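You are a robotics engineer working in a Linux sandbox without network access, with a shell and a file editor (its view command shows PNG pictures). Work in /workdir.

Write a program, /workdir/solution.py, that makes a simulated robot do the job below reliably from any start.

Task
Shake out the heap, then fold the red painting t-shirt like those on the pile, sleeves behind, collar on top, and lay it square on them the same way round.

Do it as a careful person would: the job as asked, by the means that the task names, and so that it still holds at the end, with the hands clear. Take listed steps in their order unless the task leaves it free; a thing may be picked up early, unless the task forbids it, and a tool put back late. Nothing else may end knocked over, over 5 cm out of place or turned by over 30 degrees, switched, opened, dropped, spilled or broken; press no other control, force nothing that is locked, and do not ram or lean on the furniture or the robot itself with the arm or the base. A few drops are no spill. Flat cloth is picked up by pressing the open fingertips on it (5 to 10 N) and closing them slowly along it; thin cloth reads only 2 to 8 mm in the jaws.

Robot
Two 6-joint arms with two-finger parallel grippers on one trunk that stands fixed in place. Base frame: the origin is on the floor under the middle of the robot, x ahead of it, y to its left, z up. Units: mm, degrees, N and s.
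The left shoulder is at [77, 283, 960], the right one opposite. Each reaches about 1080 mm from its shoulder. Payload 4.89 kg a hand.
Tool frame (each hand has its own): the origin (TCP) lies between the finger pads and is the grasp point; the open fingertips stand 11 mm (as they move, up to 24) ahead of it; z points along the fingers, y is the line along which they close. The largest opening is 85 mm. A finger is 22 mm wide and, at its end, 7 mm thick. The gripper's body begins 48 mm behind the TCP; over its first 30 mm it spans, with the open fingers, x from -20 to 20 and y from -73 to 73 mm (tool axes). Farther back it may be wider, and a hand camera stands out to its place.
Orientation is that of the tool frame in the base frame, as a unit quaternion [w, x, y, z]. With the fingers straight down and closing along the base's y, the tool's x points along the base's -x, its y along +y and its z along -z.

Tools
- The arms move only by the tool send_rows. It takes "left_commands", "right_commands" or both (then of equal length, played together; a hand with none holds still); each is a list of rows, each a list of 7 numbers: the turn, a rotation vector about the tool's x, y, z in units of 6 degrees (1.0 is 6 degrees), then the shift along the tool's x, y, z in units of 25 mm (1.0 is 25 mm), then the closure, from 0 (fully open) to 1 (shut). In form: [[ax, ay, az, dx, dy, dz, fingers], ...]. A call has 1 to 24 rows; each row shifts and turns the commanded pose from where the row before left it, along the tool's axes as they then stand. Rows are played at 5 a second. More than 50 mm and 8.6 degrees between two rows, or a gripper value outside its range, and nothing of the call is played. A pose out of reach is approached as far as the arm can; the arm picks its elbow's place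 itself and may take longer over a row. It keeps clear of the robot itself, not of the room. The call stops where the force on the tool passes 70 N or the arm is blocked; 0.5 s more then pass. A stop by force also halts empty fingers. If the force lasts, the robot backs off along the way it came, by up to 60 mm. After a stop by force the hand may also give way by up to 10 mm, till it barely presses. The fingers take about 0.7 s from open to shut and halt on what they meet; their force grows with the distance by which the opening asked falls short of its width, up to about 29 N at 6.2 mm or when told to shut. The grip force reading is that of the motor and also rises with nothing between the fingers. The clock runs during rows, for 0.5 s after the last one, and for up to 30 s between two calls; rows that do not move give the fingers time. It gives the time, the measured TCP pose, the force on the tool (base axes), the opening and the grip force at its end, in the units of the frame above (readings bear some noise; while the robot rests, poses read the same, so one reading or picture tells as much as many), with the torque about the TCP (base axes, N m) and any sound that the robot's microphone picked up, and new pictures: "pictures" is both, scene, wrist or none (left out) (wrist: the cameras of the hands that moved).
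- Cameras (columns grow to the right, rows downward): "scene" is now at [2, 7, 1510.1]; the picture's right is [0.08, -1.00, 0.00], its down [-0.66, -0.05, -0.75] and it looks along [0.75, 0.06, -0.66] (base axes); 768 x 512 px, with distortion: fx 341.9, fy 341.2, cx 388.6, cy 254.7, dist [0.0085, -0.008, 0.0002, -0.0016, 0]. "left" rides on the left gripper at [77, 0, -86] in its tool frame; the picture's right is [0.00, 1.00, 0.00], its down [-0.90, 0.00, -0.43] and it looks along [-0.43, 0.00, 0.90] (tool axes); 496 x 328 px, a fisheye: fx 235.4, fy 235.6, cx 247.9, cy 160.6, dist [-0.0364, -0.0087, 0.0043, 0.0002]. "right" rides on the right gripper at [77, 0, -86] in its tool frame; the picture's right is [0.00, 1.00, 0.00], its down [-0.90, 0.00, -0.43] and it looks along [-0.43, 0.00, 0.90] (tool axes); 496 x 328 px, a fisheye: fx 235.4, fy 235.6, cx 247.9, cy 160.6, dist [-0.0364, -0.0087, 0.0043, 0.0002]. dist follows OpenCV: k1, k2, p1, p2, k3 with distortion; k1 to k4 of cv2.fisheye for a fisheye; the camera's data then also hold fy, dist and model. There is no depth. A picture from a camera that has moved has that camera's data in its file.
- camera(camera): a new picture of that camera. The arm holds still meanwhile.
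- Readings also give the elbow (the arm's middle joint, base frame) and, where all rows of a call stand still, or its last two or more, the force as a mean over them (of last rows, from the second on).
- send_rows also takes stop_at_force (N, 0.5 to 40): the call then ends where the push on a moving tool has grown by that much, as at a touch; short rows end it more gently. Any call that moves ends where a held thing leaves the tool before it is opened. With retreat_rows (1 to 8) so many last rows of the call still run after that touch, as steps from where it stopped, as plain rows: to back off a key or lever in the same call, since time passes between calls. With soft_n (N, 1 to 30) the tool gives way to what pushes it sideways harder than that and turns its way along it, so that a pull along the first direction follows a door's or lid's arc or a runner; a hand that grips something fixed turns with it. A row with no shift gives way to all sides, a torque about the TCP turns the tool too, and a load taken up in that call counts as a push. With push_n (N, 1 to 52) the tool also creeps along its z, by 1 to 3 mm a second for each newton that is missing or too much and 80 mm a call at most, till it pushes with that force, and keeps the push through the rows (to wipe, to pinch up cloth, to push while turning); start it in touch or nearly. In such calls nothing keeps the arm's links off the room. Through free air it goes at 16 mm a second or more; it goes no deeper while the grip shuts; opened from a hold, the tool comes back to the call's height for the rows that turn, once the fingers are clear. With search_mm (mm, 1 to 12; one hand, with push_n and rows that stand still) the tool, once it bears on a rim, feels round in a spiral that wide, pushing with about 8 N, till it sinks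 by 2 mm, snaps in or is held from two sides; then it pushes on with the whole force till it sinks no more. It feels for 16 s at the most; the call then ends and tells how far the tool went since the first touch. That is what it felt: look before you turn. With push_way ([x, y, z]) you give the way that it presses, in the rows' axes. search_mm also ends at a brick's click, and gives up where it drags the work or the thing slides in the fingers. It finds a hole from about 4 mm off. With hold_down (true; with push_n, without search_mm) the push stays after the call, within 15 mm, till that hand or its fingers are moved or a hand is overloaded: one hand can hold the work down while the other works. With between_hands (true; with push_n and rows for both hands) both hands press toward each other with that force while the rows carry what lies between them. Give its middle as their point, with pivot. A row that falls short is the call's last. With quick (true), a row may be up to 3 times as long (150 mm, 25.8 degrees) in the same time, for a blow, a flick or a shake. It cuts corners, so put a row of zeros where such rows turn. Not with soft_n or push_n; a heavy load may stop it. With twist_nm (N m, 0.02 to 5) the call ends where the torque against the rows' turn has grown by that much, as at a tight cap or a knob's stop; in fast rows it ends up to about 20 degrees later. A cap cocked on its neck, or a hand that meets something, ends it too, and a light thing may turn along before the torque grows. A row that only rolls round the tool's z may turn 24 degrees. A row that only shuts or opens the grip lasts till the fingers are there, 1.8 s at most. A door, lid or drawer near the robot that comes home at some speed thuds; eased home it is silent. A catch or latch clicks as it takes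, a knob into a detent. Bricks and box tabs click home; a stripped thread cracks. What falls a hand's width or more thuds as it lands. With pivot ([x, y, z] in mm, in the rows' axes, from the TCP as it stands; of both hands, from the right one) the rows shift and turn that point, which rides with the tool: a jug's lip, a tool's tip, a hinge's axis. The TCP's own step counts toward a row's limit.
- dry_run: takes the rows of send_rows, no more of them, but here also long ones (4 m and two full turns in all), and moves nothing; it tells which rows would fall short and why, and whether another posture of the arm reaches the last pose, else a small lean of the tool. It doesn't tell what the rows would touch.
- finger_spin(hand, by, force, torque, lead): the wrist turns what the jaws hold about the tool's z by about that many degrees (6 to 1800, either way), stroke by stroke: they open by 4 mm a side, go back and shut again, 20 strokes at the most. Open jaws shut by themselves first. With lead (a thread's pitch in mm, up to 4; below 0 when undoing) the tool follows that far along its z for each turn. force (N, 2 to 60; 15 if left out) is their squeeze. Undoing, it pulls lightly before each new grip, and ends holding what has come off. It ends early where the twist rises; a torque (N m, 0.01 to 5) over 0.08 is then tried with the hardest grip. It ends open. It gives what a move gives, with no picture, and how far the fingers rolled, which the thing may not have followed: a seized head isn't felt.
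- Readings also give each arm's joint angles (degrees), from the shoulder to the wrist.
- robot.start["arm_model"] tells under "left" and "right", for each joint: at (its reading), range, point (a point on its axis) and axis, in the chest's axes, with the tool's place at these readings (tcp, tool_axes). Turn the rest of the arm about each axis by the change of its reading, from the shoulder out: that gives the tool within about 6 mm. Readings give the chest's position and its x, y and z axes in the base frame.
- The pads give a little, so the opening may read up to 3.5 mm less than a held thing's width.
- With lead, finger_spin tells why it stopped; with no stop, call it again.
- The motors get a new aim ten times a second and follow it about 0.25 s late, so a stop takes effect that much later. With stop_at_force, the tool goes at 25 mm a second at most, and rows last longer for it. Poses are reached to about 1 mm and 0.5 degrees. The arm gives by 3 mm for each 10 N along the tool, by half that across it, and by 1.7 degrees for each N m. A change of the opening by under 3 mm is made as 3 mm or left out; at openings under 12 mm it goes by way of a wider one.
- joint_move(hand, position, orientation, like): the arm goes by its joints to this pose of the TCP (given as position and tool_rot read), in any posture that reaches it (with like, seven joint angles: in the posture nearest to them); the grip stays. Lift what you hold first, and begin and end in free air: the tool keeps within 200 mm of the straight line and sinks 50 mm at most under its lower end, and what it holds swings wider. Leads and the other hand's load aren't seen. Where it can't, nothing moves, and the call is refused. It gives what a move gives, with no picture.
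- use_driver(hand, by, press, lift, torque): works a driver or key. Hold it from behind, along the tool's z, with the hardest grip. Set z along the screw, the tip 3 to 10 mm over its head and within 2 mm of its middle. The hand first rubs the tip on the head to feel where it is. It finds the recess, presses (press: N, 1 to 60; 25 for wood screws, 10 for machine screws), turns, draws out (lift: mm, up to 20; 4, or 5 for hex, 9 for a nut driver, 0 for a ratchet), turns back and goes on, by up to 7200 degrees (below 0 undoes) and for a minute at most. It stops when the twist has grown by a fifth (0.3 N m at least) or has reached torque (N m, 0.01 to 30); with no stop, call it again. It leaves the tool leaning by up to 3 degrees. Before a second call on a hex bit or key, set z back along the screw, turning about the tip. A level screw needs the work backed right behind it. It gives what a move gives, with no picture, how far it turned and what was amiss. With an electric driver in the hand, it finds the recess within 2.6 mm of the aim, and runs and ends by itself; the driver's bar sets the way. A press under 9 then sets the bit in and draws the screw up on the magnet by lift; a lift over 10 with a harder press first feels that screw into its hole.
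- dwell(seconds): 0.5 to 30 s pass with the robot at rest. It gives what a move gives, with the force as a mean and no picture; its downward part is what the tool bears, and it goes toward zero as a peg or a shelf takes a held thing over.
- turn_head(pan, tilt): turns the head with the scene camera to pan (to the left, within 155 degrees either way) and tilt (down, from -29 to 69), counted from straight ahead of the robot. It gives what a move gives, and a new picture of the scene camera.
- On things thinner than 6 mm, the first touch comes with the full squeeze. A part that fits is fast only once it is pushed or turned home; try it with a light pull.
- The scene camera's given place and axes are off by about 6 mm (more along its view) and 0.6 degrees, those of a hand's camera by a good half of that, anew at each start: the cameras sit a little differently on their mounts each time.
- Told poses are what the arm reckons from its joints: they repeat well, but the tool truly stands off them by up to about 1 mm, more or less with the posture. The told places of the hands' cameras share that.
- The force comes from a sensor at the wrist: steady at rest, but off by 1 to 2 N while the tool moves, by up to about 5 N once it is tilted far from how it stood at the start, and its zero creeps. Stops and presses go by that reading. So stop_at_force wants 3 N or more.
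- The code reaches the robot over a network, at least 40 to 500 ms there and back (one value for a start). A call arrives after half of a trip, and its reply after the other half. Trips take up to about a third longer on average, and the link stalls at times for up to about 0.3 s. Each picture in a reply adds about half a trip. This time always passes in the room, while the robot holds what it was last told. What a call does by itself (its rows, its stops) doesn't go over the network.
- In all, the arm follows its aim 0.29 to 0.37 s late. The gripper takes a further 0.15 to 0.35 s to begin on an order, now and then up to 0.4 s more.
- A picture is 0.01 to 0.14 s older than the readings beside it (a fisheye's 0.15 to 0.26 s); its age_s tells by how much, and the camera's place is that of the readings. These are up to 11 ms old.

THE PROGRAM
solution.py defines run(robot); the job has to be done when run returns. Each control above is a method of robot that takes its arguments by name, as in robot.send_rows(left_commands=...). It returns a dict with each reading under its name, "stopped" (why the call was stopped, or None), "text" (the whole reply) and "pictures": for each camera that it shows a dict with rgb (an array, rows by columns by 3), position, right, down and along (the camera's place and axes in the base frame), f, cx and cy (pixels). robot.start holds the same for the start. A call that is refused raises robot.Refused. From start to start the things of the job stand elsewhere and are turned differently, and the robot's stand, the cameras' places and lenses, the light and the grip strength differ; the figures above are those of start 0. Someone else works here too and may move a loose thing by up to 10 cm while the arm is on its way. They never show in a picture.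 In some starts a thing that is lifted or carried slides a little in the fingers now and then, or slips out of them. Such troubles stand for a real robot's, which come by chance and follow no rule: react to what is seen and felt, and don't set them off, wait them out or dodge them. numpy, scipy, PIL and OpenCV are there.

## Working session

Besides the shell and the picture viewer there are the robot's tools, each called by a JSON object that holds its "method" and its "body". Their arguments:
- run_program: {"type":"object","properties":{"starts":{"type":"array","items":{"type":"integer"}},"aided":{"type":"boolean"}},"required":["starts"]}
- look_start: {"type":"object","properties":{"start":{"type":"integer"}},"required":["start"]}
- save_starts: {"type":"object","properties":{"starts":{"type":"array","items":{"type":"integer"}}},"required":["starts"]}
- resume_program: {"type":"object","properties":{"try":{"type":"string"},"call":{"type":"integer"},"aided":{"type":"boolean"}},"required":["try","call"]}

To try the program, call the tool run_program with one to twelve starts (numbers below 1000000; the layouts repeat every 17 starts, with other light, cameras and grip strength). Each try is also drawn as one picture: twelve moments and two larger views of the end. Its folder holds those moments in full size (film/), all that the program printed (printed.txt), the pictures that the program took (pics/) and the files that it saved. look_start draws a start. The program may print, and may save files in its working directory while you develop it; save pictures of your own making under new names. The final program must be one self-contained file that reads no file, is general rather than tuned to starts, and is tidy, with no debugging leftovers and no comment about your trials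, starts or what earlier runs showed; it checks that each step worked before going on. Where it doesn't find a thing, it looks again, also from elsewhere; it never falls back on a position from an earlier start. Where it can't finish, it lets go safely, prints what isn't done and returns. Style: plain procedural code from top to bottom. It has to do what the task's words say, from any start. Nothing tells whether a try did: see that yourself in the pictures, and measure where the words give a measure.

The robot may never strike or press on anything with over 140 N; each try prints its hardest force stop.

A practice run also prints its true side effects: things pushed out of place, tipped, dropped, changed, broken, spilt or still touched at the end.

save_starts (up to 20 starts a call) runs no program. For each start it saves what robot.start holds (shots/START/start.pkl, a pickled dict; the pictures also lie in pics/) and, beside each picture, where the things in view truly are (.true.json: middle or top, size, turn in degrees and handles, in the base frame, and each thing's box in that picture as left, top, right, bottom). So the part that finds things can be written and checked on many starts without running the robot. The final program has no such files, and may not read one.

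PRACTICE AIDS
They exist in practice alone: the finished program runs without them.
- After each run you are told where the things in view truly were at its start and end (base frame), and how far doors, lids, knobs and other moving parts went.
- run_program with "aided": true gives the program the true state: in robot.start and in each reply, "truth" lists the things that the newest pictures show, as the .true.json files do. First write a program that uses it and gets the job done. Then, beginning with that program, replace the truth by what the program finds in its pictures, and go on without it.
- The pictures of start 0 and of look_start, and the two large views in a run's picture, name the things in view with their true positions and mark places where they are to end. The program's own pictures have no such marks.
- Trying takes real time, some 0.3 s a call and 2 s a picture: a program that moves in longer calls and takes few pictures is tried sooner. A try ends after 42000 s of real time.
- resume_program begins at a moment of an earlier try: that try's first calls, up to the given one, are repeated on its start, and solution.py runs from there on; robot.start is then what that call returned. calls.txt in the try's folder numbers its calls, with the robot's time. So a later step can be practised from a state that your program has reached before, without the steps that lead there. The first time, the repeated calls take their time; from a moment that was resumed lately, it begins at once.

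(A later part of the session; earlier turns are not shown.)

```bash
cd /workdir; sed -n 1,420p solution.py
```

```text
"""Shake out the red t-shirt, fold it like those on the pile and lay it on them.

Plans are made in the table's frame: the origin is the near right corner of its
top, x runs to the wall, y to the left and z up. Millimetres and degrees.
"""
import cv2
import numpy as np
from scipy.spatial.transform import Rotation, Slerp

HANDS = ('left', 'right')
SIDE = {'left': 1, 'right': -1}
UP = np.array([0.0, 0.0, 1.0])
USUAL_TABLE_HEIGHT = 740.0      # first guess; the top is then felt with a finger
SHELF = (455.0, -15.0, 612.0)   # the arms keep out of the room beyond, left of and above this
PINCH_LIFT = (1.25, 1.25, 1.25, 7.5, 12.5)   # how a hand rises, row by row, as it shuts on cloth
REACH = 1040.0                  # how far from its base an arm can pinch cloth
STROKE = 28.0                   # how far the fingers stroke an edge that they have laid down
HEM = 350.0                     # about the width and the length of the t-shirt when it lies flat
BACK = 475.0
SPREAD = 10.0                   # how much wider the folded shirt gets when it is lifted onto the pile
ATTEMPTS = 4
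CELL = 2.0                      # size of a cell in views from above
GRID_X = np.arange(-130.0, 800.0, CELL)
GRID_Y = np.arange(-160.0, 1300.0, CELL)

S = {}                          # the robot, its newest readings, the table's frame


class Trouble(Exception):
    """A step did not work."""


# ---------------------------------------------------------------- geometry

def way(angle):
    return np.array([np.cos(np.radians(angle)), np.sin(np.radians(angle)), 0.0])


def heading(vector):
    return float(np.degrees(np.arctan2(vector[1], vector[0])))


def wrap(angle):
    return (angle + 180.0) % 360.0 - 180.0


def length(vector):
    return float(np.linalg.norm(vector))


def unit(vector):
    return vector / (length(vector) + 1e-9)


def at(point, z):
    return np.array([point[0], point[1], z], float)


def down(yaw):
    """Fingers straight down, closing along yaw + 90, the camera facing along yaw."""
    return Rotation.from_euler('yz', [180.0, yaw], degrees=True)


def lean(toward, angle):
    """The turn that swings downward fingers toward a heading."""
    return Rotation.from_rotvec(way(toward - 90.0) * np.radians(angle))


def spin(angle):
    return Rotation.from_euler('z', angle, degrees=True)


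def set_frame(angle, origin, depth):
    S.update(heading=angle, turn=spin(-angle), origin=np.array(origin, float), wall=depth)
    S['base'] = {hand: in_frame([60.0, 420.0 * SIDE[hand], 960.0]) for hand in HANDS}


def in_frame(point):
    return S['turn'].apply(np.asarray(point, float) - S['origin'])


# ---------------------------------------------------------------- the arms

def pose(hand):
    w, x, y, z = S['now'][hand + '_tool_rot']
    return in_frame(S['now'][hand + '_position']), S['turn'] * Rotation.from_quat([x, y, z, w])


def split(rot):
    """An orientation as a lean from upright and a yaw."""
    fingers = rot.apply([0, 0, 1])
    tilt = lean(heading(fingers), np.degrees(np.arccos(np.clip(-fingers[2], -1.0, 1.0))))
    return tilt, heading((tilt.inv() * rot).apply([0, 1, 0])) - 90.0


def yaw_of(hand):
    return split(pose(hand)[1])[1]


def easy_yaw(hand, point):
    """The yaw at which the wrist is in the middle of its range."""
    return bearing(hand, point) + SIDE[hand] * np.degrees(np.arcsin(134.0 / max(distance(hand, point), 200.0)))


def bearing(hand, point):
    return heading(point - S['base'][hand])


def distance(hand, point):
    return length((point - S['base'][hand])[:2])


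def finger_length(gap):
    """How far the fingertips stand ahead of the TCP at this opening."""
    return 11.0 + 0.935 * (np.sqrt(57.15 ** 2 - (gap / 2 - 4.9) ** 2) - 43.0)


def arm_balls(hand, point, rot):
    """Balls (x, y, z, radius) that hold the arm in this pose; None if it is out of reach."""
    base, axes = S['base'][hand], rot.as_matrix()
    wrist = point - 242.0 * axes[:, 2] - base
    out = np.hypot(wrist[0], wrist[1])
    if out < 150.0:
        return None
    ahead = way(heading(wrist) + SIDE[hand] * np.degrees(np.arcsin(134.0 / out)))
    across = np.array([-ahead[1], ahead[0], 0.0])
    knuckle = wrist - 100.0 * unit(np.cross(axes[:, 2], across))
    r, z = knuckle @ ahead, knuckle[2]
    bend = (r * r + z * z - 425.0 ** 2 - 392.0 ** 2) / (2 * 425.0 * 392.0)
    if bend > np.cos(np.radians(20.0)):
        return None
    rise = np.arctan2(r, z) - np.arctan2(392.0 * np.sqrt(max(1 - bend ** 2, 0.0)), 425.0 + 392.0 * bend)
    elbow = 425.0 * (ahead * np.sin(rise) + UP * np.cos(rise))
    end = ahead * r + UP * z
    tool = point - base
    balls = [(elbow, 70), (elbow - SIDE[hand] * 138.0 * across, 75), (elbow * 0.67 + end * 0.33, 50),
             (elbow * 0.33 + end * 0.67, 50), (end, 65), (knuckle, 65), (wrist, 68),
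             (tool - 165.0 * axes[:, 2], 45), (tool - 90.0 * axes[:, 2], 55), (tool + axes @ [77, 0, -100], 35)]
    return np.array([[*(base + centre), radius] for centre, radius in balls])


def lean_to_reach(hand, point, rot):
    for angle in range(0, 75, 3):
        if arm_balls(hand, point, lean(bearing(hand, point), angle) * rot) is not None:
            return angle
    raise Trouble('a place is out of reach of the %s arm' % hand)


def kept_clear(hand, point, rot):
    """The nearest place to this one at which the arm stays off the robot, the shelf and the wall."""
    wrist = point - rot.apply([0, 0, 242.0])
    point = point + way(bearing(hand, wrist)) * max((282.0 if point[2] < 100.0 else 250.0) - distance(hand, wrist), 0.0)
    for _ in range(40):
        balls = arm_balls(hand, point, rot)
        if balls is None:
            break
        inside = balls[:, :3] - SHELF
        room = np.linalg.norm(np.minimum(inside, 0.0), axis=1) - balls[:, 3]
        worst = np.argmin(room)
        if np.max(balls[:, 0] + balls[:, 3]) > S['wall'] - 10.0:
            point = point - [8.0, 0.0, 0.0]
        elif room[worst] < 8.0:
            point = point - ([8.0, 0.0, 0.0] if inside[worst, 0] < inside[worst, 2] else [0.0, 0.0, 8.0])
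        else:
            break
    return point


def handy_yaw(hand, point, closing):
    """Of the yaws that close along this heading, the one that suits the wrist best."""
    middle = easy_yaw(hand, point)
    now = middle + wrap(yaw_of(hand) - middle)
    yaws = [middle + wrap(closing + side - middle) for side in (90.0, -90.0)]
    return min(yaws, key=lambda yaw: abs(yaw - now) + 0.3 * abs(yaw - middle) + 999 * (abs(yaw - middle) > 120))


def call(control, **arguments):
    try:
        reply = getattr(S['robot'], control)(**arguments)
    except S['robot'].Refused as refusal:
        S['now'].update(S['robot'].dwell(seconds=0.5))
        raise Trouble('the robot refused a move: %s' % refusal)
    S['now'].update(reply)
    return reply


def between(hand, first, second, count):
    """Evenly spaced poses after the first up to the second; the wrist turns within its range."""
    (tilt, yaw), (last_tilt, last_yaw) = split(first[1]), split(second[1])
    easy, last_easy = easy_yaw(hand, first[0]), easy_yaw(hand, second[0])
    turn = wrap(last_yaw - last_easy) - wrap(yaw - easy) + wrap(last_easy - easy)
    tilts = Slerp([0, 1], Rotation.concatenate([tilt, last_tilt]))
    return [(first[0] + (second[0] - first[0]) * t, tilts(t) * down(yaw + turn * t), second[2])
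            for t in np.arange(1, count + 1) / count]


def rows_needed(hand, first, second, step, turn):
    third = between(hand, first, second, 3)[0][1]
    return int(np.ceil(max(length(second[0] - first[0]) / step,
                           3 * np.degrees((first[1].inv() * third).magnitude()) / turn, 1e-3)))


def commanded(hand):
    return (*pose(hand), S['closure'][hand])


def move(*legs, **options):
    """Play legs like dict(left=(point, rot, closure), right=..., step=mm a row, rows=at least).

    What a leg leaves out stays as it is. A tool leans outward where its arm would fall short.
    """
    hands = [hand for hand in HANDS if any(hand in leg for leg in legs)]
    paths = {hand: [commanded(hand)] for hand in hands}
    for leg in legs:
        goals = {}
        for hand in hands:
            given = tuple(leg.get(hand, ())) + (None,) * 3
            goals[hand] = tuple(old if new is None else new for old, new in zip(paths[hand][-1], given))
        step = leg.get('step', 45.0)
        turn = leg.get('turn', np.clip(step / 5.0, 8.0, 24.0))
        count = max([leg.get('rows', 1)]
                    + [rows_needed(hand, paths[hand][-1], goals[hand], step, turn) for hand in hands])
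        for hand in hands:
            paths[hand] += between(hand, paths[hand][-1], goals[hand], count)
    for hand, path in paths.items():
        need = np.array([lean_to_reach(hand, point, rot) for point, rot, _ in path[1:]])
        index = np.arange(len(need))
        need = np.max(need - 6 * abs(index[:, None] - index), axis=1)
        for i, (point, rot, closure) in enumerate(path[1:]):
            rot = lean(bearing(hand, point), need[i]) * rot
            path[i + 1] = (kept_clear(hand, point, rot), rot, closure)
    return play(paths, **options)


def send(rows, pictures='none', **options):
    """Send rows of (turn in degrees, shift in mm, closure), both in the axes of each hand's tool."""
    commands = {hand + '_commands': [[*map(float, turn / 6.0), *map(float, shift / 25.0), float(closure)]
                                     for turn, shift, closure in each] for hand, each in rows.items()}
    if any(length(turn) > 8.5 or length(shift) > 49.7 for each in rows.values() for turn, shift, _ in each):
        options['quick'] = True
    for hand, each in rows.items():
        S['closure'][hand] = each[-1][2]
    reply = call('send_rows', pictures=pictures, **commands, **options)
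    if reply['stopped'] and 'stop_at_force' not in options:
        raise Trouble('a move was stopped: %s' % reply['stopped'])
    return reply


def play(paths, pictures='none', **options):
    """Send the paths in short calls; the last 14 rows go in one, so that a swing keeps its timing."""
    steps = {hand: path[:1] for hand, path in paths.items()}
    for i in range(1, len(next(iter(paths.values())))):
        count = max(rows_needed(hand, path[i - 1], path[i], 149.0, 25.3) for hand, path in paths.items())
        for hand, path in paths.items():
            steps[hand] += between(hand, path[i - 1], path[i], count)
    total = len(next(iter(steps.values())))
    first = 1
    for last in sorted(range(total, 1, -14)):
        rows = {}
        for hand in steps:
            poses = [commanded(hand)] + steps[hand][first:last]
            rows[hand] = [(np.degrees((old[1].inv() * new[1]).as_rotvec()), old[1].inv().apply(new[0] - old[0]), new[2])
                          for old, new in zip(poses, poses[1:])]
        reply = send(rows, pictures if last == total else 'none', **options)
        if reply['stopped']:
            break
        if any(length(pose(hand)[0] - steps[hand][last - 1][0]) > 20.0 for hand in steps):
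            raise Trouble('an arm fell short')
        first = last
    return reply


def closure_for(gap):
    return 1.0 - gap / 85.0


def parked():
    """A place for the right hand beside the table, out of the left arm's way."""
    base = S['base']['right']
    y = min(base[1], -230.0)
    point = np.array([base[0] + np.sqrt(max(420.0 ** 2 - (y - base[1]) ** 2, 0.0)), y, 270.0])
    return point, down(bearing('right', point) + 30.0), 0.0


def looking(hand, point, height, tilt=12.0):
    """The pose in which the hand's camera is over this point, as far as the arm reaches upright."""
    rot = lean(90.0 * SIDE[hand], tilt) * down(-90.0 * SIDE[hand])
    place = at(point, height) - rot.apply([77, 0, -86])
    outward = way(bearing(hand, place))
    place += outward * max(330.0 - distance(hand, place), 0.0)
    while arm_balls(hand, place, rot) is None and distance(hand, place) > 500.0:
        place -= outward * 10.0
    return place, rot, 0.0


def feel_height(point, guess):
    """The height of what lies at this point, felt with the left hand."""
    rot = down(-90.0)
    move(dict(left=(at(point, guess + 150.0), rot, closure_for(20.0)), step=110),
         dict(left=(at(point, guess + 55.0),), step=40))
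    reply = move(dict(left=(at(point, guess - 12.0),), step=2.5), stop_at_force=4.0)
    if not reply['stopped']:
        raise Trouble('felt nothing under the hand')
    return pose('left')[0][2] - finger_length(20.0)


# ---------------------------------------------------------------- seeing

def tints(rgb):
    """Redness, yellowness and brightness, as logarithms so that shade changes them little."""
    logs = np.log(cv2.GaussianBlur(rgb.astype(np.float32), (0, 0), 0.7) + 6.0)
    return logs[..., 0] - logs[..., 1], logs[..., 1] - logs[..., 2], logs[..., 1]


def is_red(rgb):
    """Where a picture shows red. A colour cast shifts redness and yellowness alike, and shows on plain things."""
    red, yellow, _ = tints(rgb)
    lit = rgb[..., 0] > 25
    plain = lit & (abs(red - yellow + 0.1) < 0.2)
    cast = np.median(red[plain]) if plain.any() else 0.0
    return lit & (red - cast > 0.17) & (red - yellow > 0.22)


def disc(radius):
    size = 2 * int(round(radius / CELL)) + 1
    return cv2.getStructuringElement(cv2.MORPH_ELLIPSE, (size, size))


def morph(mask, operation, radius):
    return cv2.morphologyEx(mask.astype(np.uint8), operation, disc(radius)) > 0


def largest(mask):
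    """The largest patch of the mask, with its holes filled."""
    outlines = cv2.findContours(mask.astype(np.uint8), cv2.RETR_EXTERNAL, cv2.CHAIN_APPROX_NONE)[0]
    patch = np.zeros(mask.shape, np.uint8)
    if outlines:
        cv2.drawContours(patch, [max(outlines, key=cv2.contourArea)], -1, 1, -1)
    return patch > 0


def points(mask):
    return np.stack([GRID_X[rows], GRID_Y[columns], np.zeros(len(rows))], axis=1)


def from_above(picture, level):
    """The picture redrawn on the table's grid, true for things at this height; black where unseen."""
    axes = S['turn'].apply(np.array([picture['right'], picture['down'], picture['along']], float))
    camera = in_frame(picture['position'])
    dx, dy = (GRID_X - camera[0]).astype(np.float32)[:, None], (GRID_Y - camera[1]).astype(np.float32)
    x, y, z = [dx * float(axis[0]) + dy * float(axis[1]) + float((level - camera[2]) * axis[2]) for axis in axes]
    k = [float(value) for value in picture['dist']]
    if picture['model'] == 'fisheye':
        r = np.hypot(x, y) + 1e-6
        t = np.arctan2(r, z)
        t2 = t * t
        scale = t * (1 + t2 * (k[0] + t2 * (k[1] + t2 * (k[2] + t2 * k[3])))) / r
        u, v, seen = x * scale, y * scale, t < 1.05
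    else:
        a, b = x / np.maximum(z, 1.0), y / np.maximum(z, 1.0)
        r2 = np.minimum(a * a + b * b, 3.0)
        scale = 1 + r2 * (k[0] + r2 * (k[1] + r2 * k[4]))
        u = a * scale + 2 * k[2] * a * b + k[3] * (r2 + 2 * a * a)
        v = b * scale + k[2] * (r2 + 2 * b * b) + 2 * k[3] * a * b
        seen = r2 < 3.0
    columns = np.where(seen, picture['f'] * u + picture['cx'], -9).astype(np.float32)
    rows = np.where(seen, picture['fy'] * v + picture['cy'], -9).astype(np.float32)
    return cv2.remap(picture['rgb'], columns, rows, cv2.INTER_LINEAR)


def find_cloth(pictures, level=4.0):
    """The cells that the red shirt covers in any of these pictures."""
    red = np.any([is_red(from_above(picture, level)) for picture in pictures], axis=0)
    cloth = largest(morph(red, cv2.MORPH_CLOSE, 4.0))
    if cloth.sum() * CELL ** 2 < 3000.0:
        raise Trouble('the red shirt is not in view')
    S['shirt'] = points(cloth).mean(axis=0)
    return cloth


def rim_on_table(picture, patch):
    """The outline of this patch of the scene picture, cast onto the table's height."""
    pixels = np.concatenate(cv2.findContours(patch, cv2.RETR_EXTERNAL, cv2.CHAIN_APPROX_NONE)[0]).astype(float)
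    lens = np.array([[picture['f'], 0, picture['cx']], [0, picture['fy'], picture['cy']], [0, 0, 1]])
    flat = cv2.undistortPoints(pixels, lens, np.asarray(picture['dist'], float))[:, 0]
    rays = flat[:, :1] * picture['right'] + flat[:, 1:] * picture['down'] + picture['along']
    return picture['position'] + rays * (USUAL_TABLE_HEIGHT - picture['position'][2]) / rays[:, 2:]


def densest(values, width):
    """The largest group of these values that lie within this width."""
    values = np.append(np.sort(values), np.inf)
    ends = np.searchsorted(values, values + width)
    first = np.argmax(ends - np.arange(len(values)))
    return values[first:ends[first]]


def find_table(picture):
    """The heading, near right corner and depth of the table under the red heap, or None."""
    heap = largest(is_red(picture['rgb'])).astype(np.uint8)
    if heap.sum() < 300:
        return None
    red, yellow, light = tints(cv2.GaussianBlur(picture['rgb'], (0, 0), 1.2))
    ring = cv2.dilate(heap, np.ones((61, 61), np.uint8)) > cv2.dilate(heap, np.ones((21, 21), np.uint8))
    ring &= yellow >= np.median(yellow[ring])
    red, yellow, shade = [each - np.median(each[ring]) for each in (red, yellow, light)]
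    top = (abs(red) < 0.07) & (yellow > -0.11) & (yellow < 0.15) & (shade > -0.6)
    top &= np.hypot(*np.gradient(cv2.GaussianBlur(light, (0, 0), 1.0))) < 0.016
    top = cv2.morphologyEx(top.astype(np.uint8), cv2.MORPH_OPEN, np.ones((5, 5), np.uint8))
    count, patches = cv2.connectedComponents(top)
    by_heap = np.bincount(patches[ring], minlength=count) > 0.05 * ring.sum()
    top = cv2.dilate((by_heap[patches] & (patches > 0)).astype(np.uint8), np.ones((7, 7), np.uint8))
    if top.sum() < 6000:
        return None
    rim, heap = rim_on_table(picture, top), rim_on_table(picture, heap).mean(axis=0)
    rim = rim[np.linalg.norm(rim - heap, axis=1) < 900.0] - heap
    fits = []
    for angle in np.arange(-70.0, 15.0, 0.25):
        x, y = rim @ way(angle), rim @ way(angle + 90.0)
```

```bash
cd /workdir; sed -n 420,900p solution.py
```

```text
        x, y = rim @ way(angle), rim @ way(angle + 90.0)
        edges = densest(x[x < 0.0], 10.0), densest(x[x > 0.0], 16.0), densest(y[y < 0.0], 10.0)
        fits.append((sum(map(len, edges)), angle, edges))
    _, angle, edges = max(fits, key=lambda fit: fit[0])
    if min(map(len, edges)) < 25:
        return None
    near, far, right = map(np.median, edges)
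    if not 600.0 < far - near < 1000.0:
        return None
    return angle, heap + way(angle) * near + way(angle + 90.0) * right, far - near


def rectangle(cells):
    """The middle, heading, length and width of the rectangle that fits these cells best."""
    angle = float(np.degrees(np.angle(-np.sum(((cells - cells.mean(axis=0)) @ [1, 1j, 0]) ** 4)))) / 4
    x, y = [np.percentile(cells @ way(angle + turn), [0.4, 99.6]) for turn in (0.0, 90.0)]
    return way(angle) * x.mean() + way(angle + 90.0) * y.mean(), angle, np.ptp(x) + CELL, np.ptp(y) + CELL


def find_pile(picture, level):
    """The pile's top shirt: middle, heading of the collar (and if that shows clearly), length and width; or None."""
    view = from_above(picture, level)
    red, yellow, light = tints(view)
    seen = on_table(morph(view.max(axis=2) > 20, cv2.MORPH_ERODE, 4.0))
    if seen.sum() < 9000:
        return None
    dyed = seen & (abs(red - yellow - np.median((red - yellow)[seen])) > 0.3) & ~is_red(view)
    pile = largest(morph(dyed, cv2.MORPH_OPEN, 10.0))
    if pile.sum() * CELL ** 2 < 20000.0:
        return None
    tint = np.median(red[pile]), np.median(yellow[pile])
    alike = (view.max(axis=2) > 20) & (np.hypot(red - tint[0], yellow - tint[1]) < 0.25)
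    alike &= morph(pile, cv2.MORPH_DILATE, 90.0)
    top = largest(morph(morph(alike, cv2.MORPH_CLOSE, 6.0), cv2.MORPH_OPEN, 6.0))
    middle, angle, along, across = rectangle(points(top))
    inner = morph(top, cv2.MORPH_ERODE, 12.0) & morph(alike, cv2.MORPH_ERODE, 6.0)
    seams = cv2.morphologyEx(cv2.GaussianBlur(light, (0, 0), 1.5), cv2.MORPH_BLACKHAT, disc(16.0))[inner]
    cells = points(inner) - middle
    ends = []
    for turn in (0.0, 90.0, 180.0, 270.0):
        size = (along, across) if turn % 180.0 == 0 else (across, along)
        neck = (cells @ way(angle + turn) > size[0] / 2 - 85.0) & (abs(cells @ way(angle + turn + 90.0)) < 70.0)
        ends.append((np.mean(seams[neck]) if neck.any() else 0.0, wrap(angle + turn), size))
    (second, _, _), (best, angle, size) = sorted(ends)[-2:]
    return dict(middle=middle, angle=angle, clear=best > 1.4 * second, length=size[0], width=size[1], tint=tint)


def off_pile(cells):
    """How far these points lie outside the pile's outline; below zero on it."""
    pile = S['pile']
    return np.maximum(abs((cells - pile['middle']) @ way(pile['angle'])) - pile['length'] / 2,
                      abs((cells - pile['middle']) @ way(pile['angle'] + 90.0)) - pile['width'] / 2)


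def pile_showing(picture, cloth):
    """The area of the pile's top shirt that shows well outside the red one."""
    view = from_above(picture, S['pile_top'] - 5.0)
    red, yellow, _ = tints(view)
    alike = (view.max(axis=2) > 20) & (np.hypot(red - S['pile']['tint'][0], yellow - S['pile']['tint'][1]) < 0.25)
    return np.sum(alike & morph(cloth, cv2.MORPH_DILATE, 80.0) & ~morph(cloth, cv2.MORPH_DILATE, 14.0)) * CELL ** 2


def beyond(point, angle):
    """The cells that lie beyond this point toward this heading."""
    ahead = way(angle)
    return (GRID_X[:, None] - point[0]) * ahead[0] + (GRID_Y - point[1]) * ahead[1] > 0


def on_table(cloth):
    return cloth & (GRID_X[:, None] > 8.0) & (GRID_Y > 8.0)


def corner(cloth, angle):
    """The cloth's farthest point toward this heading, and the heading in which that part points."""
    cells = points(cloth)
    reach = cells @ way(angle)
    tip = cells[reach > reach.max() - 4.0].mean(axis=0)
    near = cells[np.linalg.norm(cells - tip, axis=1) < 60.0]
    return tip, heading(tip - near.mean(axis=0))


def loose_end(cloth):
    """The end of the largest part that sticks out of a heap, and its heading."""
    cells = points(cloth)
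    body = morph(cloth, cv2.MORPH_OPEN, 50.0)
    lobe = largest(morph(cloth & ~body, cv2.MORPH_OPEN, 8.0))
    if not body.any() or lobe.sum() * CELL ** 2 < 500.0:
        middle = cells.mean(axis=0)
        return corner(cloth, heading(cells[np.argmax(np.linalg.norm(cells - middle, axis=1))] - middle))
    part = points(lobe)
    middle = part.mean(axis=0)
    angle = heading(middle - cells[np.linalg.norm(cells - middle, axis=1) < 110.0].mean(axis=0))
    return middle + way(angle) * np.percentile((part - middle) @ way(angle), 98), angle


def far_edge(cloth):
    """The left and right corner of the cloth's far edge, and how far out and left of its middle the cells lie."""
    left, right = corner(cloth, 45.0)[0], corner(cloth, -45.0)[0]
    cells, angle = points(cloth) - (left + right) / 2, heading(left - right)
    return left, right, cells @ way(angle - 90.0), cells @ way(angle)


def hem_corners(cloth):
    """The left and right corner of the hem, if it lies open at the far side; else None."""
    left, right, out, across = far_edge(cloth)
    width = length(left - right)
    inside = np.sum((out > -170.0) & (out < 5.0) & (abs(across) < width / 2 + 5.0))
    match = inside / (np.sum(out > -170.0) + width * 170.0 / CELL ** 2 - inside + 1.0)
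    return (left, right) if 0.8 * HEM < width < 1.07 * HEM and match > 0.84 else None


def sleeve_side(cloth):
    """On which side a sleeve lies at the far edge of a shirt that was swung out: 1 is left, -1 right."""
    left, right, out, across = far_edge(cloth)
    if length(left - right) > HEM:
        # The shirt lies sideways: the notch of the armpit is close to the sleeve.
        armpit = min(range(-145, 146, 10), key=lambda y: np.max(out[abs(across - y) < 6.0], initial=-999.0))
        return 1 if armpit > 0 else -1
    # It hung by a diagonal: the collar bulges out on one side, and the free sleeve points to the other.
    y = points(cloth)[:, 1]
    middle = np.mean(np.percentile(y, [0.2, 99.8]))
    return 1 if corner(cloth, 0.0)[0][1] - middle > 3.0 * (y.mean() - middle) else -1


def paint_spots(pictures, cloth):
    """How many light spots of paint show on the cloth; they are on the shirt's front."""
    inner = morph(cloth, cv2.MORPH_ERODE, 14.0)
    counts = []
    for picture in pictures:
        view = from_above(picture, 4.0)
        red, light = is_red(view), tints(view)[2]
        if np.sum(inner & red) > 500:
            spots = inner & largest(red) & ~red & (light > np.median(light[inner & red]) + 0.35)
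            sizes = cv2.connectedComponentsWithStats(spots.astype(np.uint8))[2][1:, 4] * CELL ** 2
            counts.append(int(np.sum((sizes > 12.0) & (sizes < 900.0))))
    return max(counts, default=0)


def measure(cloth, angle, skip=0.0):
    """A lengthwise cloth that points about this way: the middle of its near end, its heading and
    length, and its left and right edge in slices of 10 mm (distance along, left, right).
    The share skip of its length, at the near end, has no say in where its middle line runs."""
    cells = points(cloth)
    origin = cells.mean(axis=0)
    for last in (False, False, True):
        along, across = (cells - origin) @ way(angle), (cells - origin) @ way(angle + 90.0)
        middle = along[abs(across) < 80.0]
        near, far = np.percentile(middle, 0.5) - CELL, np.percentile(middle, 99.5) + CELL
        slices = np.array([(x - near, np.max(edge), np.min(edge)) for x in np.arange(near + 15.0, far - 10.0, 10.0)
                           for edge in [across[abs(along - x) < 5.0]] if len(edge)])
        origin = origin + way(angle) * near
        if last:
            return origin, angle, far - near, slices
        slices = slices[int(skip * len(slices)):]
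        x, y = slices[:, 0], slices[:, 1:].mean(axis=1)
        i, j = np.triu_indices(len(x), len(x) // 3)
        slope = np.median((y[j] - y[i]) / (x[j] - x[i]))
        origin = origin + way(angle + 90.0) * np.median(y - slope * x)
        angle += np.degrees(np.arctan(slope))


def cloth_shift(picture, cloth, point, level):
    """By how much the outline round this point has to be shifted to match a closer picture,
    and the share of the point's surroundings that the cloth covers in that picture."""
    row, column = np.searchsorted(GRID_X, point[0]), np.searchsorted(GRID_Y, point[1])
    red = is_red(from_above(picture, level))
    wide = np.pad(red | largest(red), 40)[row + 12:row + 69, column + 12:column + 69].astype(np.float32)
    patch = np.pad(cloth, 40)[row + 20:row + 61, column + 20:column + 61].astype(np.float32)
    steps = np.arange(-8, 9)
    misfit = cv2.matchTemplate(wide, patch, cv2.TM_SQDIFF) / patch.size
    i, j = np.unravel_index(np.argmin(misfit + 0.0007 * (steps[:, None] ** 2 + steps ** 2)), misfit.shape)
    return np.array([steps[i], steps[j], 0.0]) * CELL * (misfit[i, j] < 0.4), wide[10:47, 10:47].mean()


# ---------------------------------------------------------------- handling cloth

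def insist(good, fault):
    """A fault is a reason to begin again; in the last attempt it is only reported."""
    if not good and not S['last']:
        raise Trouble(fault)
    if not good:
        print('Not as it should be: %s.' % fault)


def lifted(hands, height=110.0):
    return dict(step=50, **{hand: (at(pose(hand)[0], max(pose(hand)[0][2], height)),) for hand in hands})


def raised(hands, height):
    return dict(step=45, **{hand: (pose(hand)[0] + UP * height,) for hand in hands})


def opened(hands, gap=36.0):
    return dict(rows=1, **{hand: (None, None, closure_for(gap)) for hand in hands})


def survey(middle, *before, level=4.0):
    """After these legs, look down on the cloth with both hands' cameras, one from each side."""
    views = {hand: looking(hand, middle + [0.0, 215.0 * SIDE[hand], 0.0], 395.0, tilt=0.0) for hand in HANDS}
    reply = move(*before, dict(step=110, **views), dict(rows=1), pictures='wrist')
    pictures = [reply['pictures'][hand] for hand in HANDS]
    return find_cloth(pictures, level), pictures


def peer(point, height, *before):
    """After these legs, take a picture with the left hand's camera over this point."""
    views = dict(left=looking('left', point, height), right=parked(), step=110)
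    return move(*before, views, dict(rows=1), pictures='wrist')['pictures']['left']


def look_for_shirt():
    """The shirt's outline; it is sought where it was last seen, then over the rest of the table."""
    for spot in np.array([S['shirt'] + [40.0, 0.0, 0.0], [250, 250, 0], [250, 650, 0], [500, 400, 0]]):
        picture = peer(np.maximum(spot, [100.0, 150.0, 0.0]), 345.0)
        if largest(is_red(from_above(picture, 10.0))).sum() * CELL ** 2 > 3000.0:
            cloth = find_cloth([picture], 10.0)
            if length(S['shirt'] - spot) > 110.0:
                cloth = find_cloth([peer(np.maximum(S['shirt'], [100.0, 150.0, 0.0]), 345.0)], 10.0)
            return cloth
    raise Trouble('the red shirt is not on the table')


def pinch_pose(hand, point, closing, gap, level, inward):
    """The pose with both fingertips on the cloth, turned and leaning as little as the reach needs.
    Close to the other hand or to the arm's own base, the fingers lean toward it, so that the wrist stays away."""
    aim = bearing(hand, point) + 180.0 * (distance(hand, point) < 310.0) if inward is None else inward
    poses = []
    for aside in (0.0, 15.0, -15.0, 30.0, -30.0, 45.0, -45.0, 60.0, -60.0, 90.0):
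        yaw = handy_yaw(hand, point, closing + aside)
        toward = yaw if abs(wrap(yaw - aim)) < 90.0 else yaw + 180.0
        for angle in range(0 if inward is None else 9, 49, 3):
            rot = lean(toward, angle) * down(yaw)
            place = at(point, level + 11.0 * np.sin(np.radians(angle))) - rot.apply([0, 0, finger_length(gap)])
            if distance(hand, place - rot.apply([0, 0, 242.0])) >= 310.0 and \
                    all(arm_balls(hand, place - rot.apply([0, 0, back]), rot) is not None for back in (-15.0, 110.0)):
                poses.append((0.6 * abs(aside) + angle, aside, place, rot))
                break
    if not poses:
        raise Trouble('the cloth is out of reach of the %s hand' % hand)
    return min(poses, key=lambda each: each[0])[1:]


def inward_headings(places):
    """For hands that work close together, the heading from each to the other."""
    if len(places) < 2 or length(places['left'] - places['right']) > 230.0:
        return dict.fromkeys(places)
    return dict(left=heading(places['right'] - places['left']), right=heading(places['left'] - places['right']))


def press_and_shut(hands):
    """Press the open fingertips on the cloth and close them along it; they shut fully as they lift it."""
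    still = np.zeros(3)
    send({hand: [(still, still, closure_for(15.0))] for hand in hands}, push_n=7.5)
    send({hand: [(still, pose(hand)[1].inv().apply(UP * rise), 1.0) for rise in PINCH_LIFT] for hand in hands})


def into_cloth(cloth, point):
    """The way from this point, near an edge, toward more cloth."""
    cells = points(cloth)
    return unit(cells[np.linalg.norm(cells - point, axis=1) < 70.0].mean(axis=0) - point)


def pinch(cloth, targets, gap=45.0, level=4.0, **others):
    """Pinch up the cloth at hand: (point, closing heading). Tells by how much each hand is turned aside."""
    inward = inward_headings({hand: point for hand, (point, _) in targets.items()})
    aside = {}
    for attempt, gap in enumerate((gap, gap + 12.0, gap + 22.0)):
        poses = {hand: pinch_pose(hand, *target, gap, level, inward[hand]) for hand, target in targets.items()}
        above = {hand: (place - rot.apply([0, 0, 110.0]), rot, closure_for(gap))
                 for hand, (_, place, rot) in poses.items()}
        again = [opened(targets, gap), lifted(targets, level + 66.0)] if attempt else []
        reply = move(*again, dict(step=110, **above, **others), dict(rows=1), pictures='wrist')
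        near, touch = {}, {}
        for hand, (aside[hand], place, rot) in poses.items():
            shift, covered = cloth_shift(reply['pictures'][hand], cloth, targets[hand][0], level + 2.0)
            insist(covered > 0.03, 'the cloth is no longer where it was seen')
            near[hand], touch[hand] = (place + shift - rot.apply([0, 0, 16.0]),), (place + shift,)
        move(dict(step=48, **near), dict(step=17, **touch))
        press_and_shut(targets)
        targets = {hand: (point + 7.0 * into_cloth(cloth, point), closing)
                   for hand, (point, closing) in targets.items() if not holds(hand)}
        if not targets:
            return aside
    raise Trouble('the fingers did not catch the cloth')


def holds(hand):
    return 0.8 < S['now'][hand + '_finger_gap'] < 22.0


def check_hold(hands):
    for hand in hands:
        if not holds(hand):
            raise Trouble('the cloth slipped from the %s hand' % hand)


def fingertips(hand):
    point, rot = pose(hand)
    return at(point + rot.apply([0, 0, finger_length(0.0)]), 0.0)


def let_go():
    """Bring what the hands hold down onto the table, open them and lift them."""
    high = [hand for hand in HANDS if holds(hand) and pose(hand)[0][2] > 140.0]
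    if high:
        hands = HANDS if length(pose('left')[0] - pose('right')[0]) < 520.0 else high
        shift = [S['near'] + 170.0, 265.0, 0.0] - np.mean([pose(hand)[0] for hand in hands], axis=0)
        over = {hand: pose(hand)[0] + at(shift, 0.0) for hand in hands}
        move(dict(step=60, **{hand: (point,) for hand, point in over.items()}),
             dict(step=60, **{hand: (at(point, 140.0),) for hand, point in over.items()}))
    move(opened(HANDS, 50.0), lifted(HANDS, 200.0))


def side_by_side(middle, angle, span, yaws, tilt=0.0, **pace):
    """A leg that puts the hands on either side of this point, across this heading."""
    return dict(**pace, **{hand: (middle + way(angle + 90.0) * SIDE[hand] * span / 2,
                                  lean(angle, tilt) * down(yaws[hand]))
                           for hand in HANDS})


def carried_yaws(middle, angle, span):
    """The yaws with which the hands hold the cloth as they do now, when they stand across this heading."""
    turn = wrap(angle + 90.0 - heading(pose('left')[0] - pose('right')[0]))
    yaws = {}
    for hand in HANDS:
        easy = easy_yaw(hand, middle + way(angle + 90.0) * SIDE[hand] * span / 2)
        yaws[hand] = easy + np.clip(wrap(yaw_of(hand) + turn - easy), -145.0, 145.0)
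    return yaws


def laying_poses(ends, toward, yaws, level, tilt, stroke):
    """The poses in which to let go of edges that were drawn toward this heading: the fingers
    point back along the cloth, as far as the arms allow."""
    inward, poses = inward_headings(ends), {}
    for hand, end in ends.items():
        upright = down(yaws[hand]) if inward[hand] is None else lean(inward[hand], 10.0) * down(yaws[hand])
        last = at(end + way(toward) * stroke, level + 30.0)
        for angle in np.arange(tilt, -1.0, -5.0):
            rot = lean(toward + 180.0, angle) * upright
            back = last - rot.apply([0, 0, 85.0])
            if min(distance(each, last - rot.apply([0, 0, 266.0])) for each in HANDS) > 320.0 \
                    and arm_balls(hand, back, rot) is not None and kept_clear(hand, back, rot)[0] > back[0] - 10.0:
                break
        rot = lean(bearing(hand, end), lean_to_reach(hand, last - way(bearing(hand, end)) * 8.0, rot)) * rot
        slant = np.degrees(split(rot)[0].magnitude())
        poses[hand] = (at(end, level + 0.4 * slant) - rot.apply([0, 0, finger_length(0.0)]), rot)
    return poses


def stroke_and_leave(poses, stroke):
    """Legs that let go of the edges, stroke them flat and withdraw the fingers."""
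    return [opened(poses), dict(step=18, **{hand: (place + stroke,) for hand, (place, _) in poses.items()}),
            dict(step=45, **{hand: (place + stroke - rot.apply([0, 0, 85.0]),)
                             for hand, (place, rot) in poses.items()})]


def turn_over(ends, toward, height, aside, level, tilt):
    """Carry the held edges over in an arc to their ends. Gives the legs that leave them there."""
    finals = laying_poses(ends, toward, {hand: yaw_of(hand) - 2.0 * aside[hand] for hand in ends}, level, tilt, STROKE)
    legs = []
    for t in np.arange(1, 10) / 9:
        s = 0.5 * t + 0.25 * (1 - np.cos(np.pi * t))
        arch = UP * height * max(np.sin(np.pi * t), 0.0) ** 0.8
        legs.append(dict(step=100))
        for hand, (place, rot) in finals.items():
            start = pose(hand)[0] - UP * sum(PINCH_LIFT)
            turning = Slerp([0, 1], Rotation.concatenate([pose(hand)[1], rot]))
            legs[-1][hand] = (start + (place - start) * s + arch, turning(s))
    move(*legs)
    check_hold(ends)
    return stroke_and_leave(finals, way(toward) * STROKE)


# ---------------------------------------------------------------- sliding the pile

def curve(start, end, toward, step):
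    """Poses (point, heading) between two, moving always toward their heading plus this angle."""
    size = length(end[0] - start[0])
    knots = np.array([start[0], start[0] + way(start[1] + toward) * size / 3,
                      end[0] - way(end[1] + toward) * size / 3, end[0]])
    poses = []
    for t in np.linspace(0.0, 1.0, int(size / step) + 2):
        point = np.array([(1 - t) ** 3, 3 * t * (1 - t) ** 2, 3 * t * t * (1 - t), t ** 3]) @ knots
        speed = np.array([(1 - t) ** 2, 2 * t * (1 - t), t * t]) @ np.diff(knots, axis=0)
        poses.append((point, start[1] + wrap(heading(speed) - toward - start[1])))
    return poses


def outline(middle, angle, along, across):
    return np.array([middle + way(angle) * along * i / 2 + way(angle + 90.0) * across * j / 2
                     for i, j in ((1, 1), (1, 0), (1, -1), (-1, -1), (-1, 0), (-1, 1))])


def pile_size():
    """The length and width of the shirts on the pile; their rounded rims add to what the camera measures."""
    return np.array([S['pile']['length'] + 19.0, S['pile']['width'] + 10.0])


def pile_pose():
    return S['pile']['middle'], S['pile']['angle']


def nearest_quarter(angle, expected):
    """This heading, turned by quarter turns to lie nearest to the expected one."""
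    return expected + (angle - expected + 45.0) % 90.0 - 45.0


def shirt_pose(cloth, angle):
    """The middle and heading of the folded shirt, which points about this way."""
    middle, turned = rectangle(points(cloth))[:2]
    return middle, nearest_quarter(turned, angle)


def see_pile(picture):
    """Note where the pile is now. Once the red shirt hides it, it is followed by that shirt."""
    if S['load']:
        offset, turn = S['load']
        middle, angle = shirt_pose(find_cloth([picture], S['pile_top'] + 10.0), S['pile']['angle'] + turn)
        S['pile'].update(middle=middle - spin(angle).apply(offset), angle=angle - turn)
        return
    pile = find_pile(picture, S['pile_top'] - 10.0)
    for aside in ([0.0, 150.0, 0.0], [0.0, -150.0, 0.0], [0.0, 350.0, 0.0]):
        pile = pile or find_pile(peer(S['pile']['middle'] + aside, 400.0), S['pile_top'] - 10.0)
    if pile is None:
        raise Trouble('lost sight of the pile')
    S['pile'].update(middle=pile['middle'], angle=nearest_quarter(pile['angle'], S['pile']['angle']))


def push_pile(poses, toward):
    """Slide the pile through these poses with the open left fingers and look at it. Gives that picture."""
    half = (S['pile']['width'] if toward % 180.0 else S['pile']['length']) / 2 + 14.0
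    start = poses[0][0] - way(poses[0][1] + toward) * half
    turn = 0.0 if abs(wrap(poses[0][1] + toward - easy_yaw('left', start))) < 155.0 else 180.0

    def behind(middle, angle, back, z, step):
        rot = lean(angle + toward, 8.0) * down(angle + toward + turn)
        tips = at(middle - way(angle + toward) * (half + back), z + 4.5)
        return dict(left=(tips - rot.apply([0, 0, finger_length(85.0)]), rot, 0.0), step=step)

    move(behind(*poses[0], 35.0, 150.0, 110), behind(*poses[0], 35.0, 25.0, 45), behind(*poses[0], 30.0, 0.0, 15))
    move(behind(*poses[0], 0.0, 0.0, 15), *[behind(*each, 0.0, 0.0, 48) for each in poses[1:]])
    S['pile'].update(middle=poses[-1][0], angle=poses[-1][1])
    picture = peer(poses[-1][0], 420.0, behind(*poses[-1], 25.0, 10.0, 28), behind(*poses[-1], 35.0, 150.0, 60))
    see_pile(picture)
    return picture


def way_to_packet(start, fold, angle):
    """The poses through which the pile slides sideways to just before the fold; None if there is no room."""
    size = pile_size() + 10.0
    ways = []
    for gap in range(40, 161, 10):
        goal = fold - way(angle) * (gap + size[0] / 2)
        poses = curve(start, (goal, angle), -90.0, 40.0)
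        corners = np.concatenate([outline(*each, *size) for each in poses]) - fold
        beside = corners[abs(corners @ way(angle + 90.0)) < 140.0]
        bend = np.max(abs(np.diff([each[1] for each in poses]))) / 40.0
        hands = [distance(hand, goal - way(angle) * 125.0 + way(angle + 90.0) * 100.0 * SIDE[hand]) for hand in HANDS]
        supported = min(point[0] for point, _ in poses) > 55.0
        if supported and np.max(beside @ way(angle)) < -15.0 and bend < 0.27 and (gap == 40 or min(hands) > 310.0):
            ways.append((gap + 300.0 * bend, poses))
    return min(ways, key=lambda each: each[0])[1] if ways else None


def fetch_pile(fold, angle):
    """Slide the pile to just before the folded shirt, where both hands reach it."""
    left_at = S['pile']['middle']
    see_pile(peer(left_at, 400.0))
    if S['home'] is None or length(S['pile']['middle'] - left_at) > 40.0:
        S['home'] = pile_pose()
    S['away'] = True
    for _ in range(4):
        now = pile_pose()
        if abs((now[0] - fold) @ way(angle + 90.0)) < 45.0:
            return
        for shift in (0, -30, 30, -60, 60, -90, 90, -120, 120, -150, -180):
            start = now[0] + way(now[1]) * shift, now[1]
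            poses = way_to_packet(start, fold, angle)
            if poses:
                break
        else:
```

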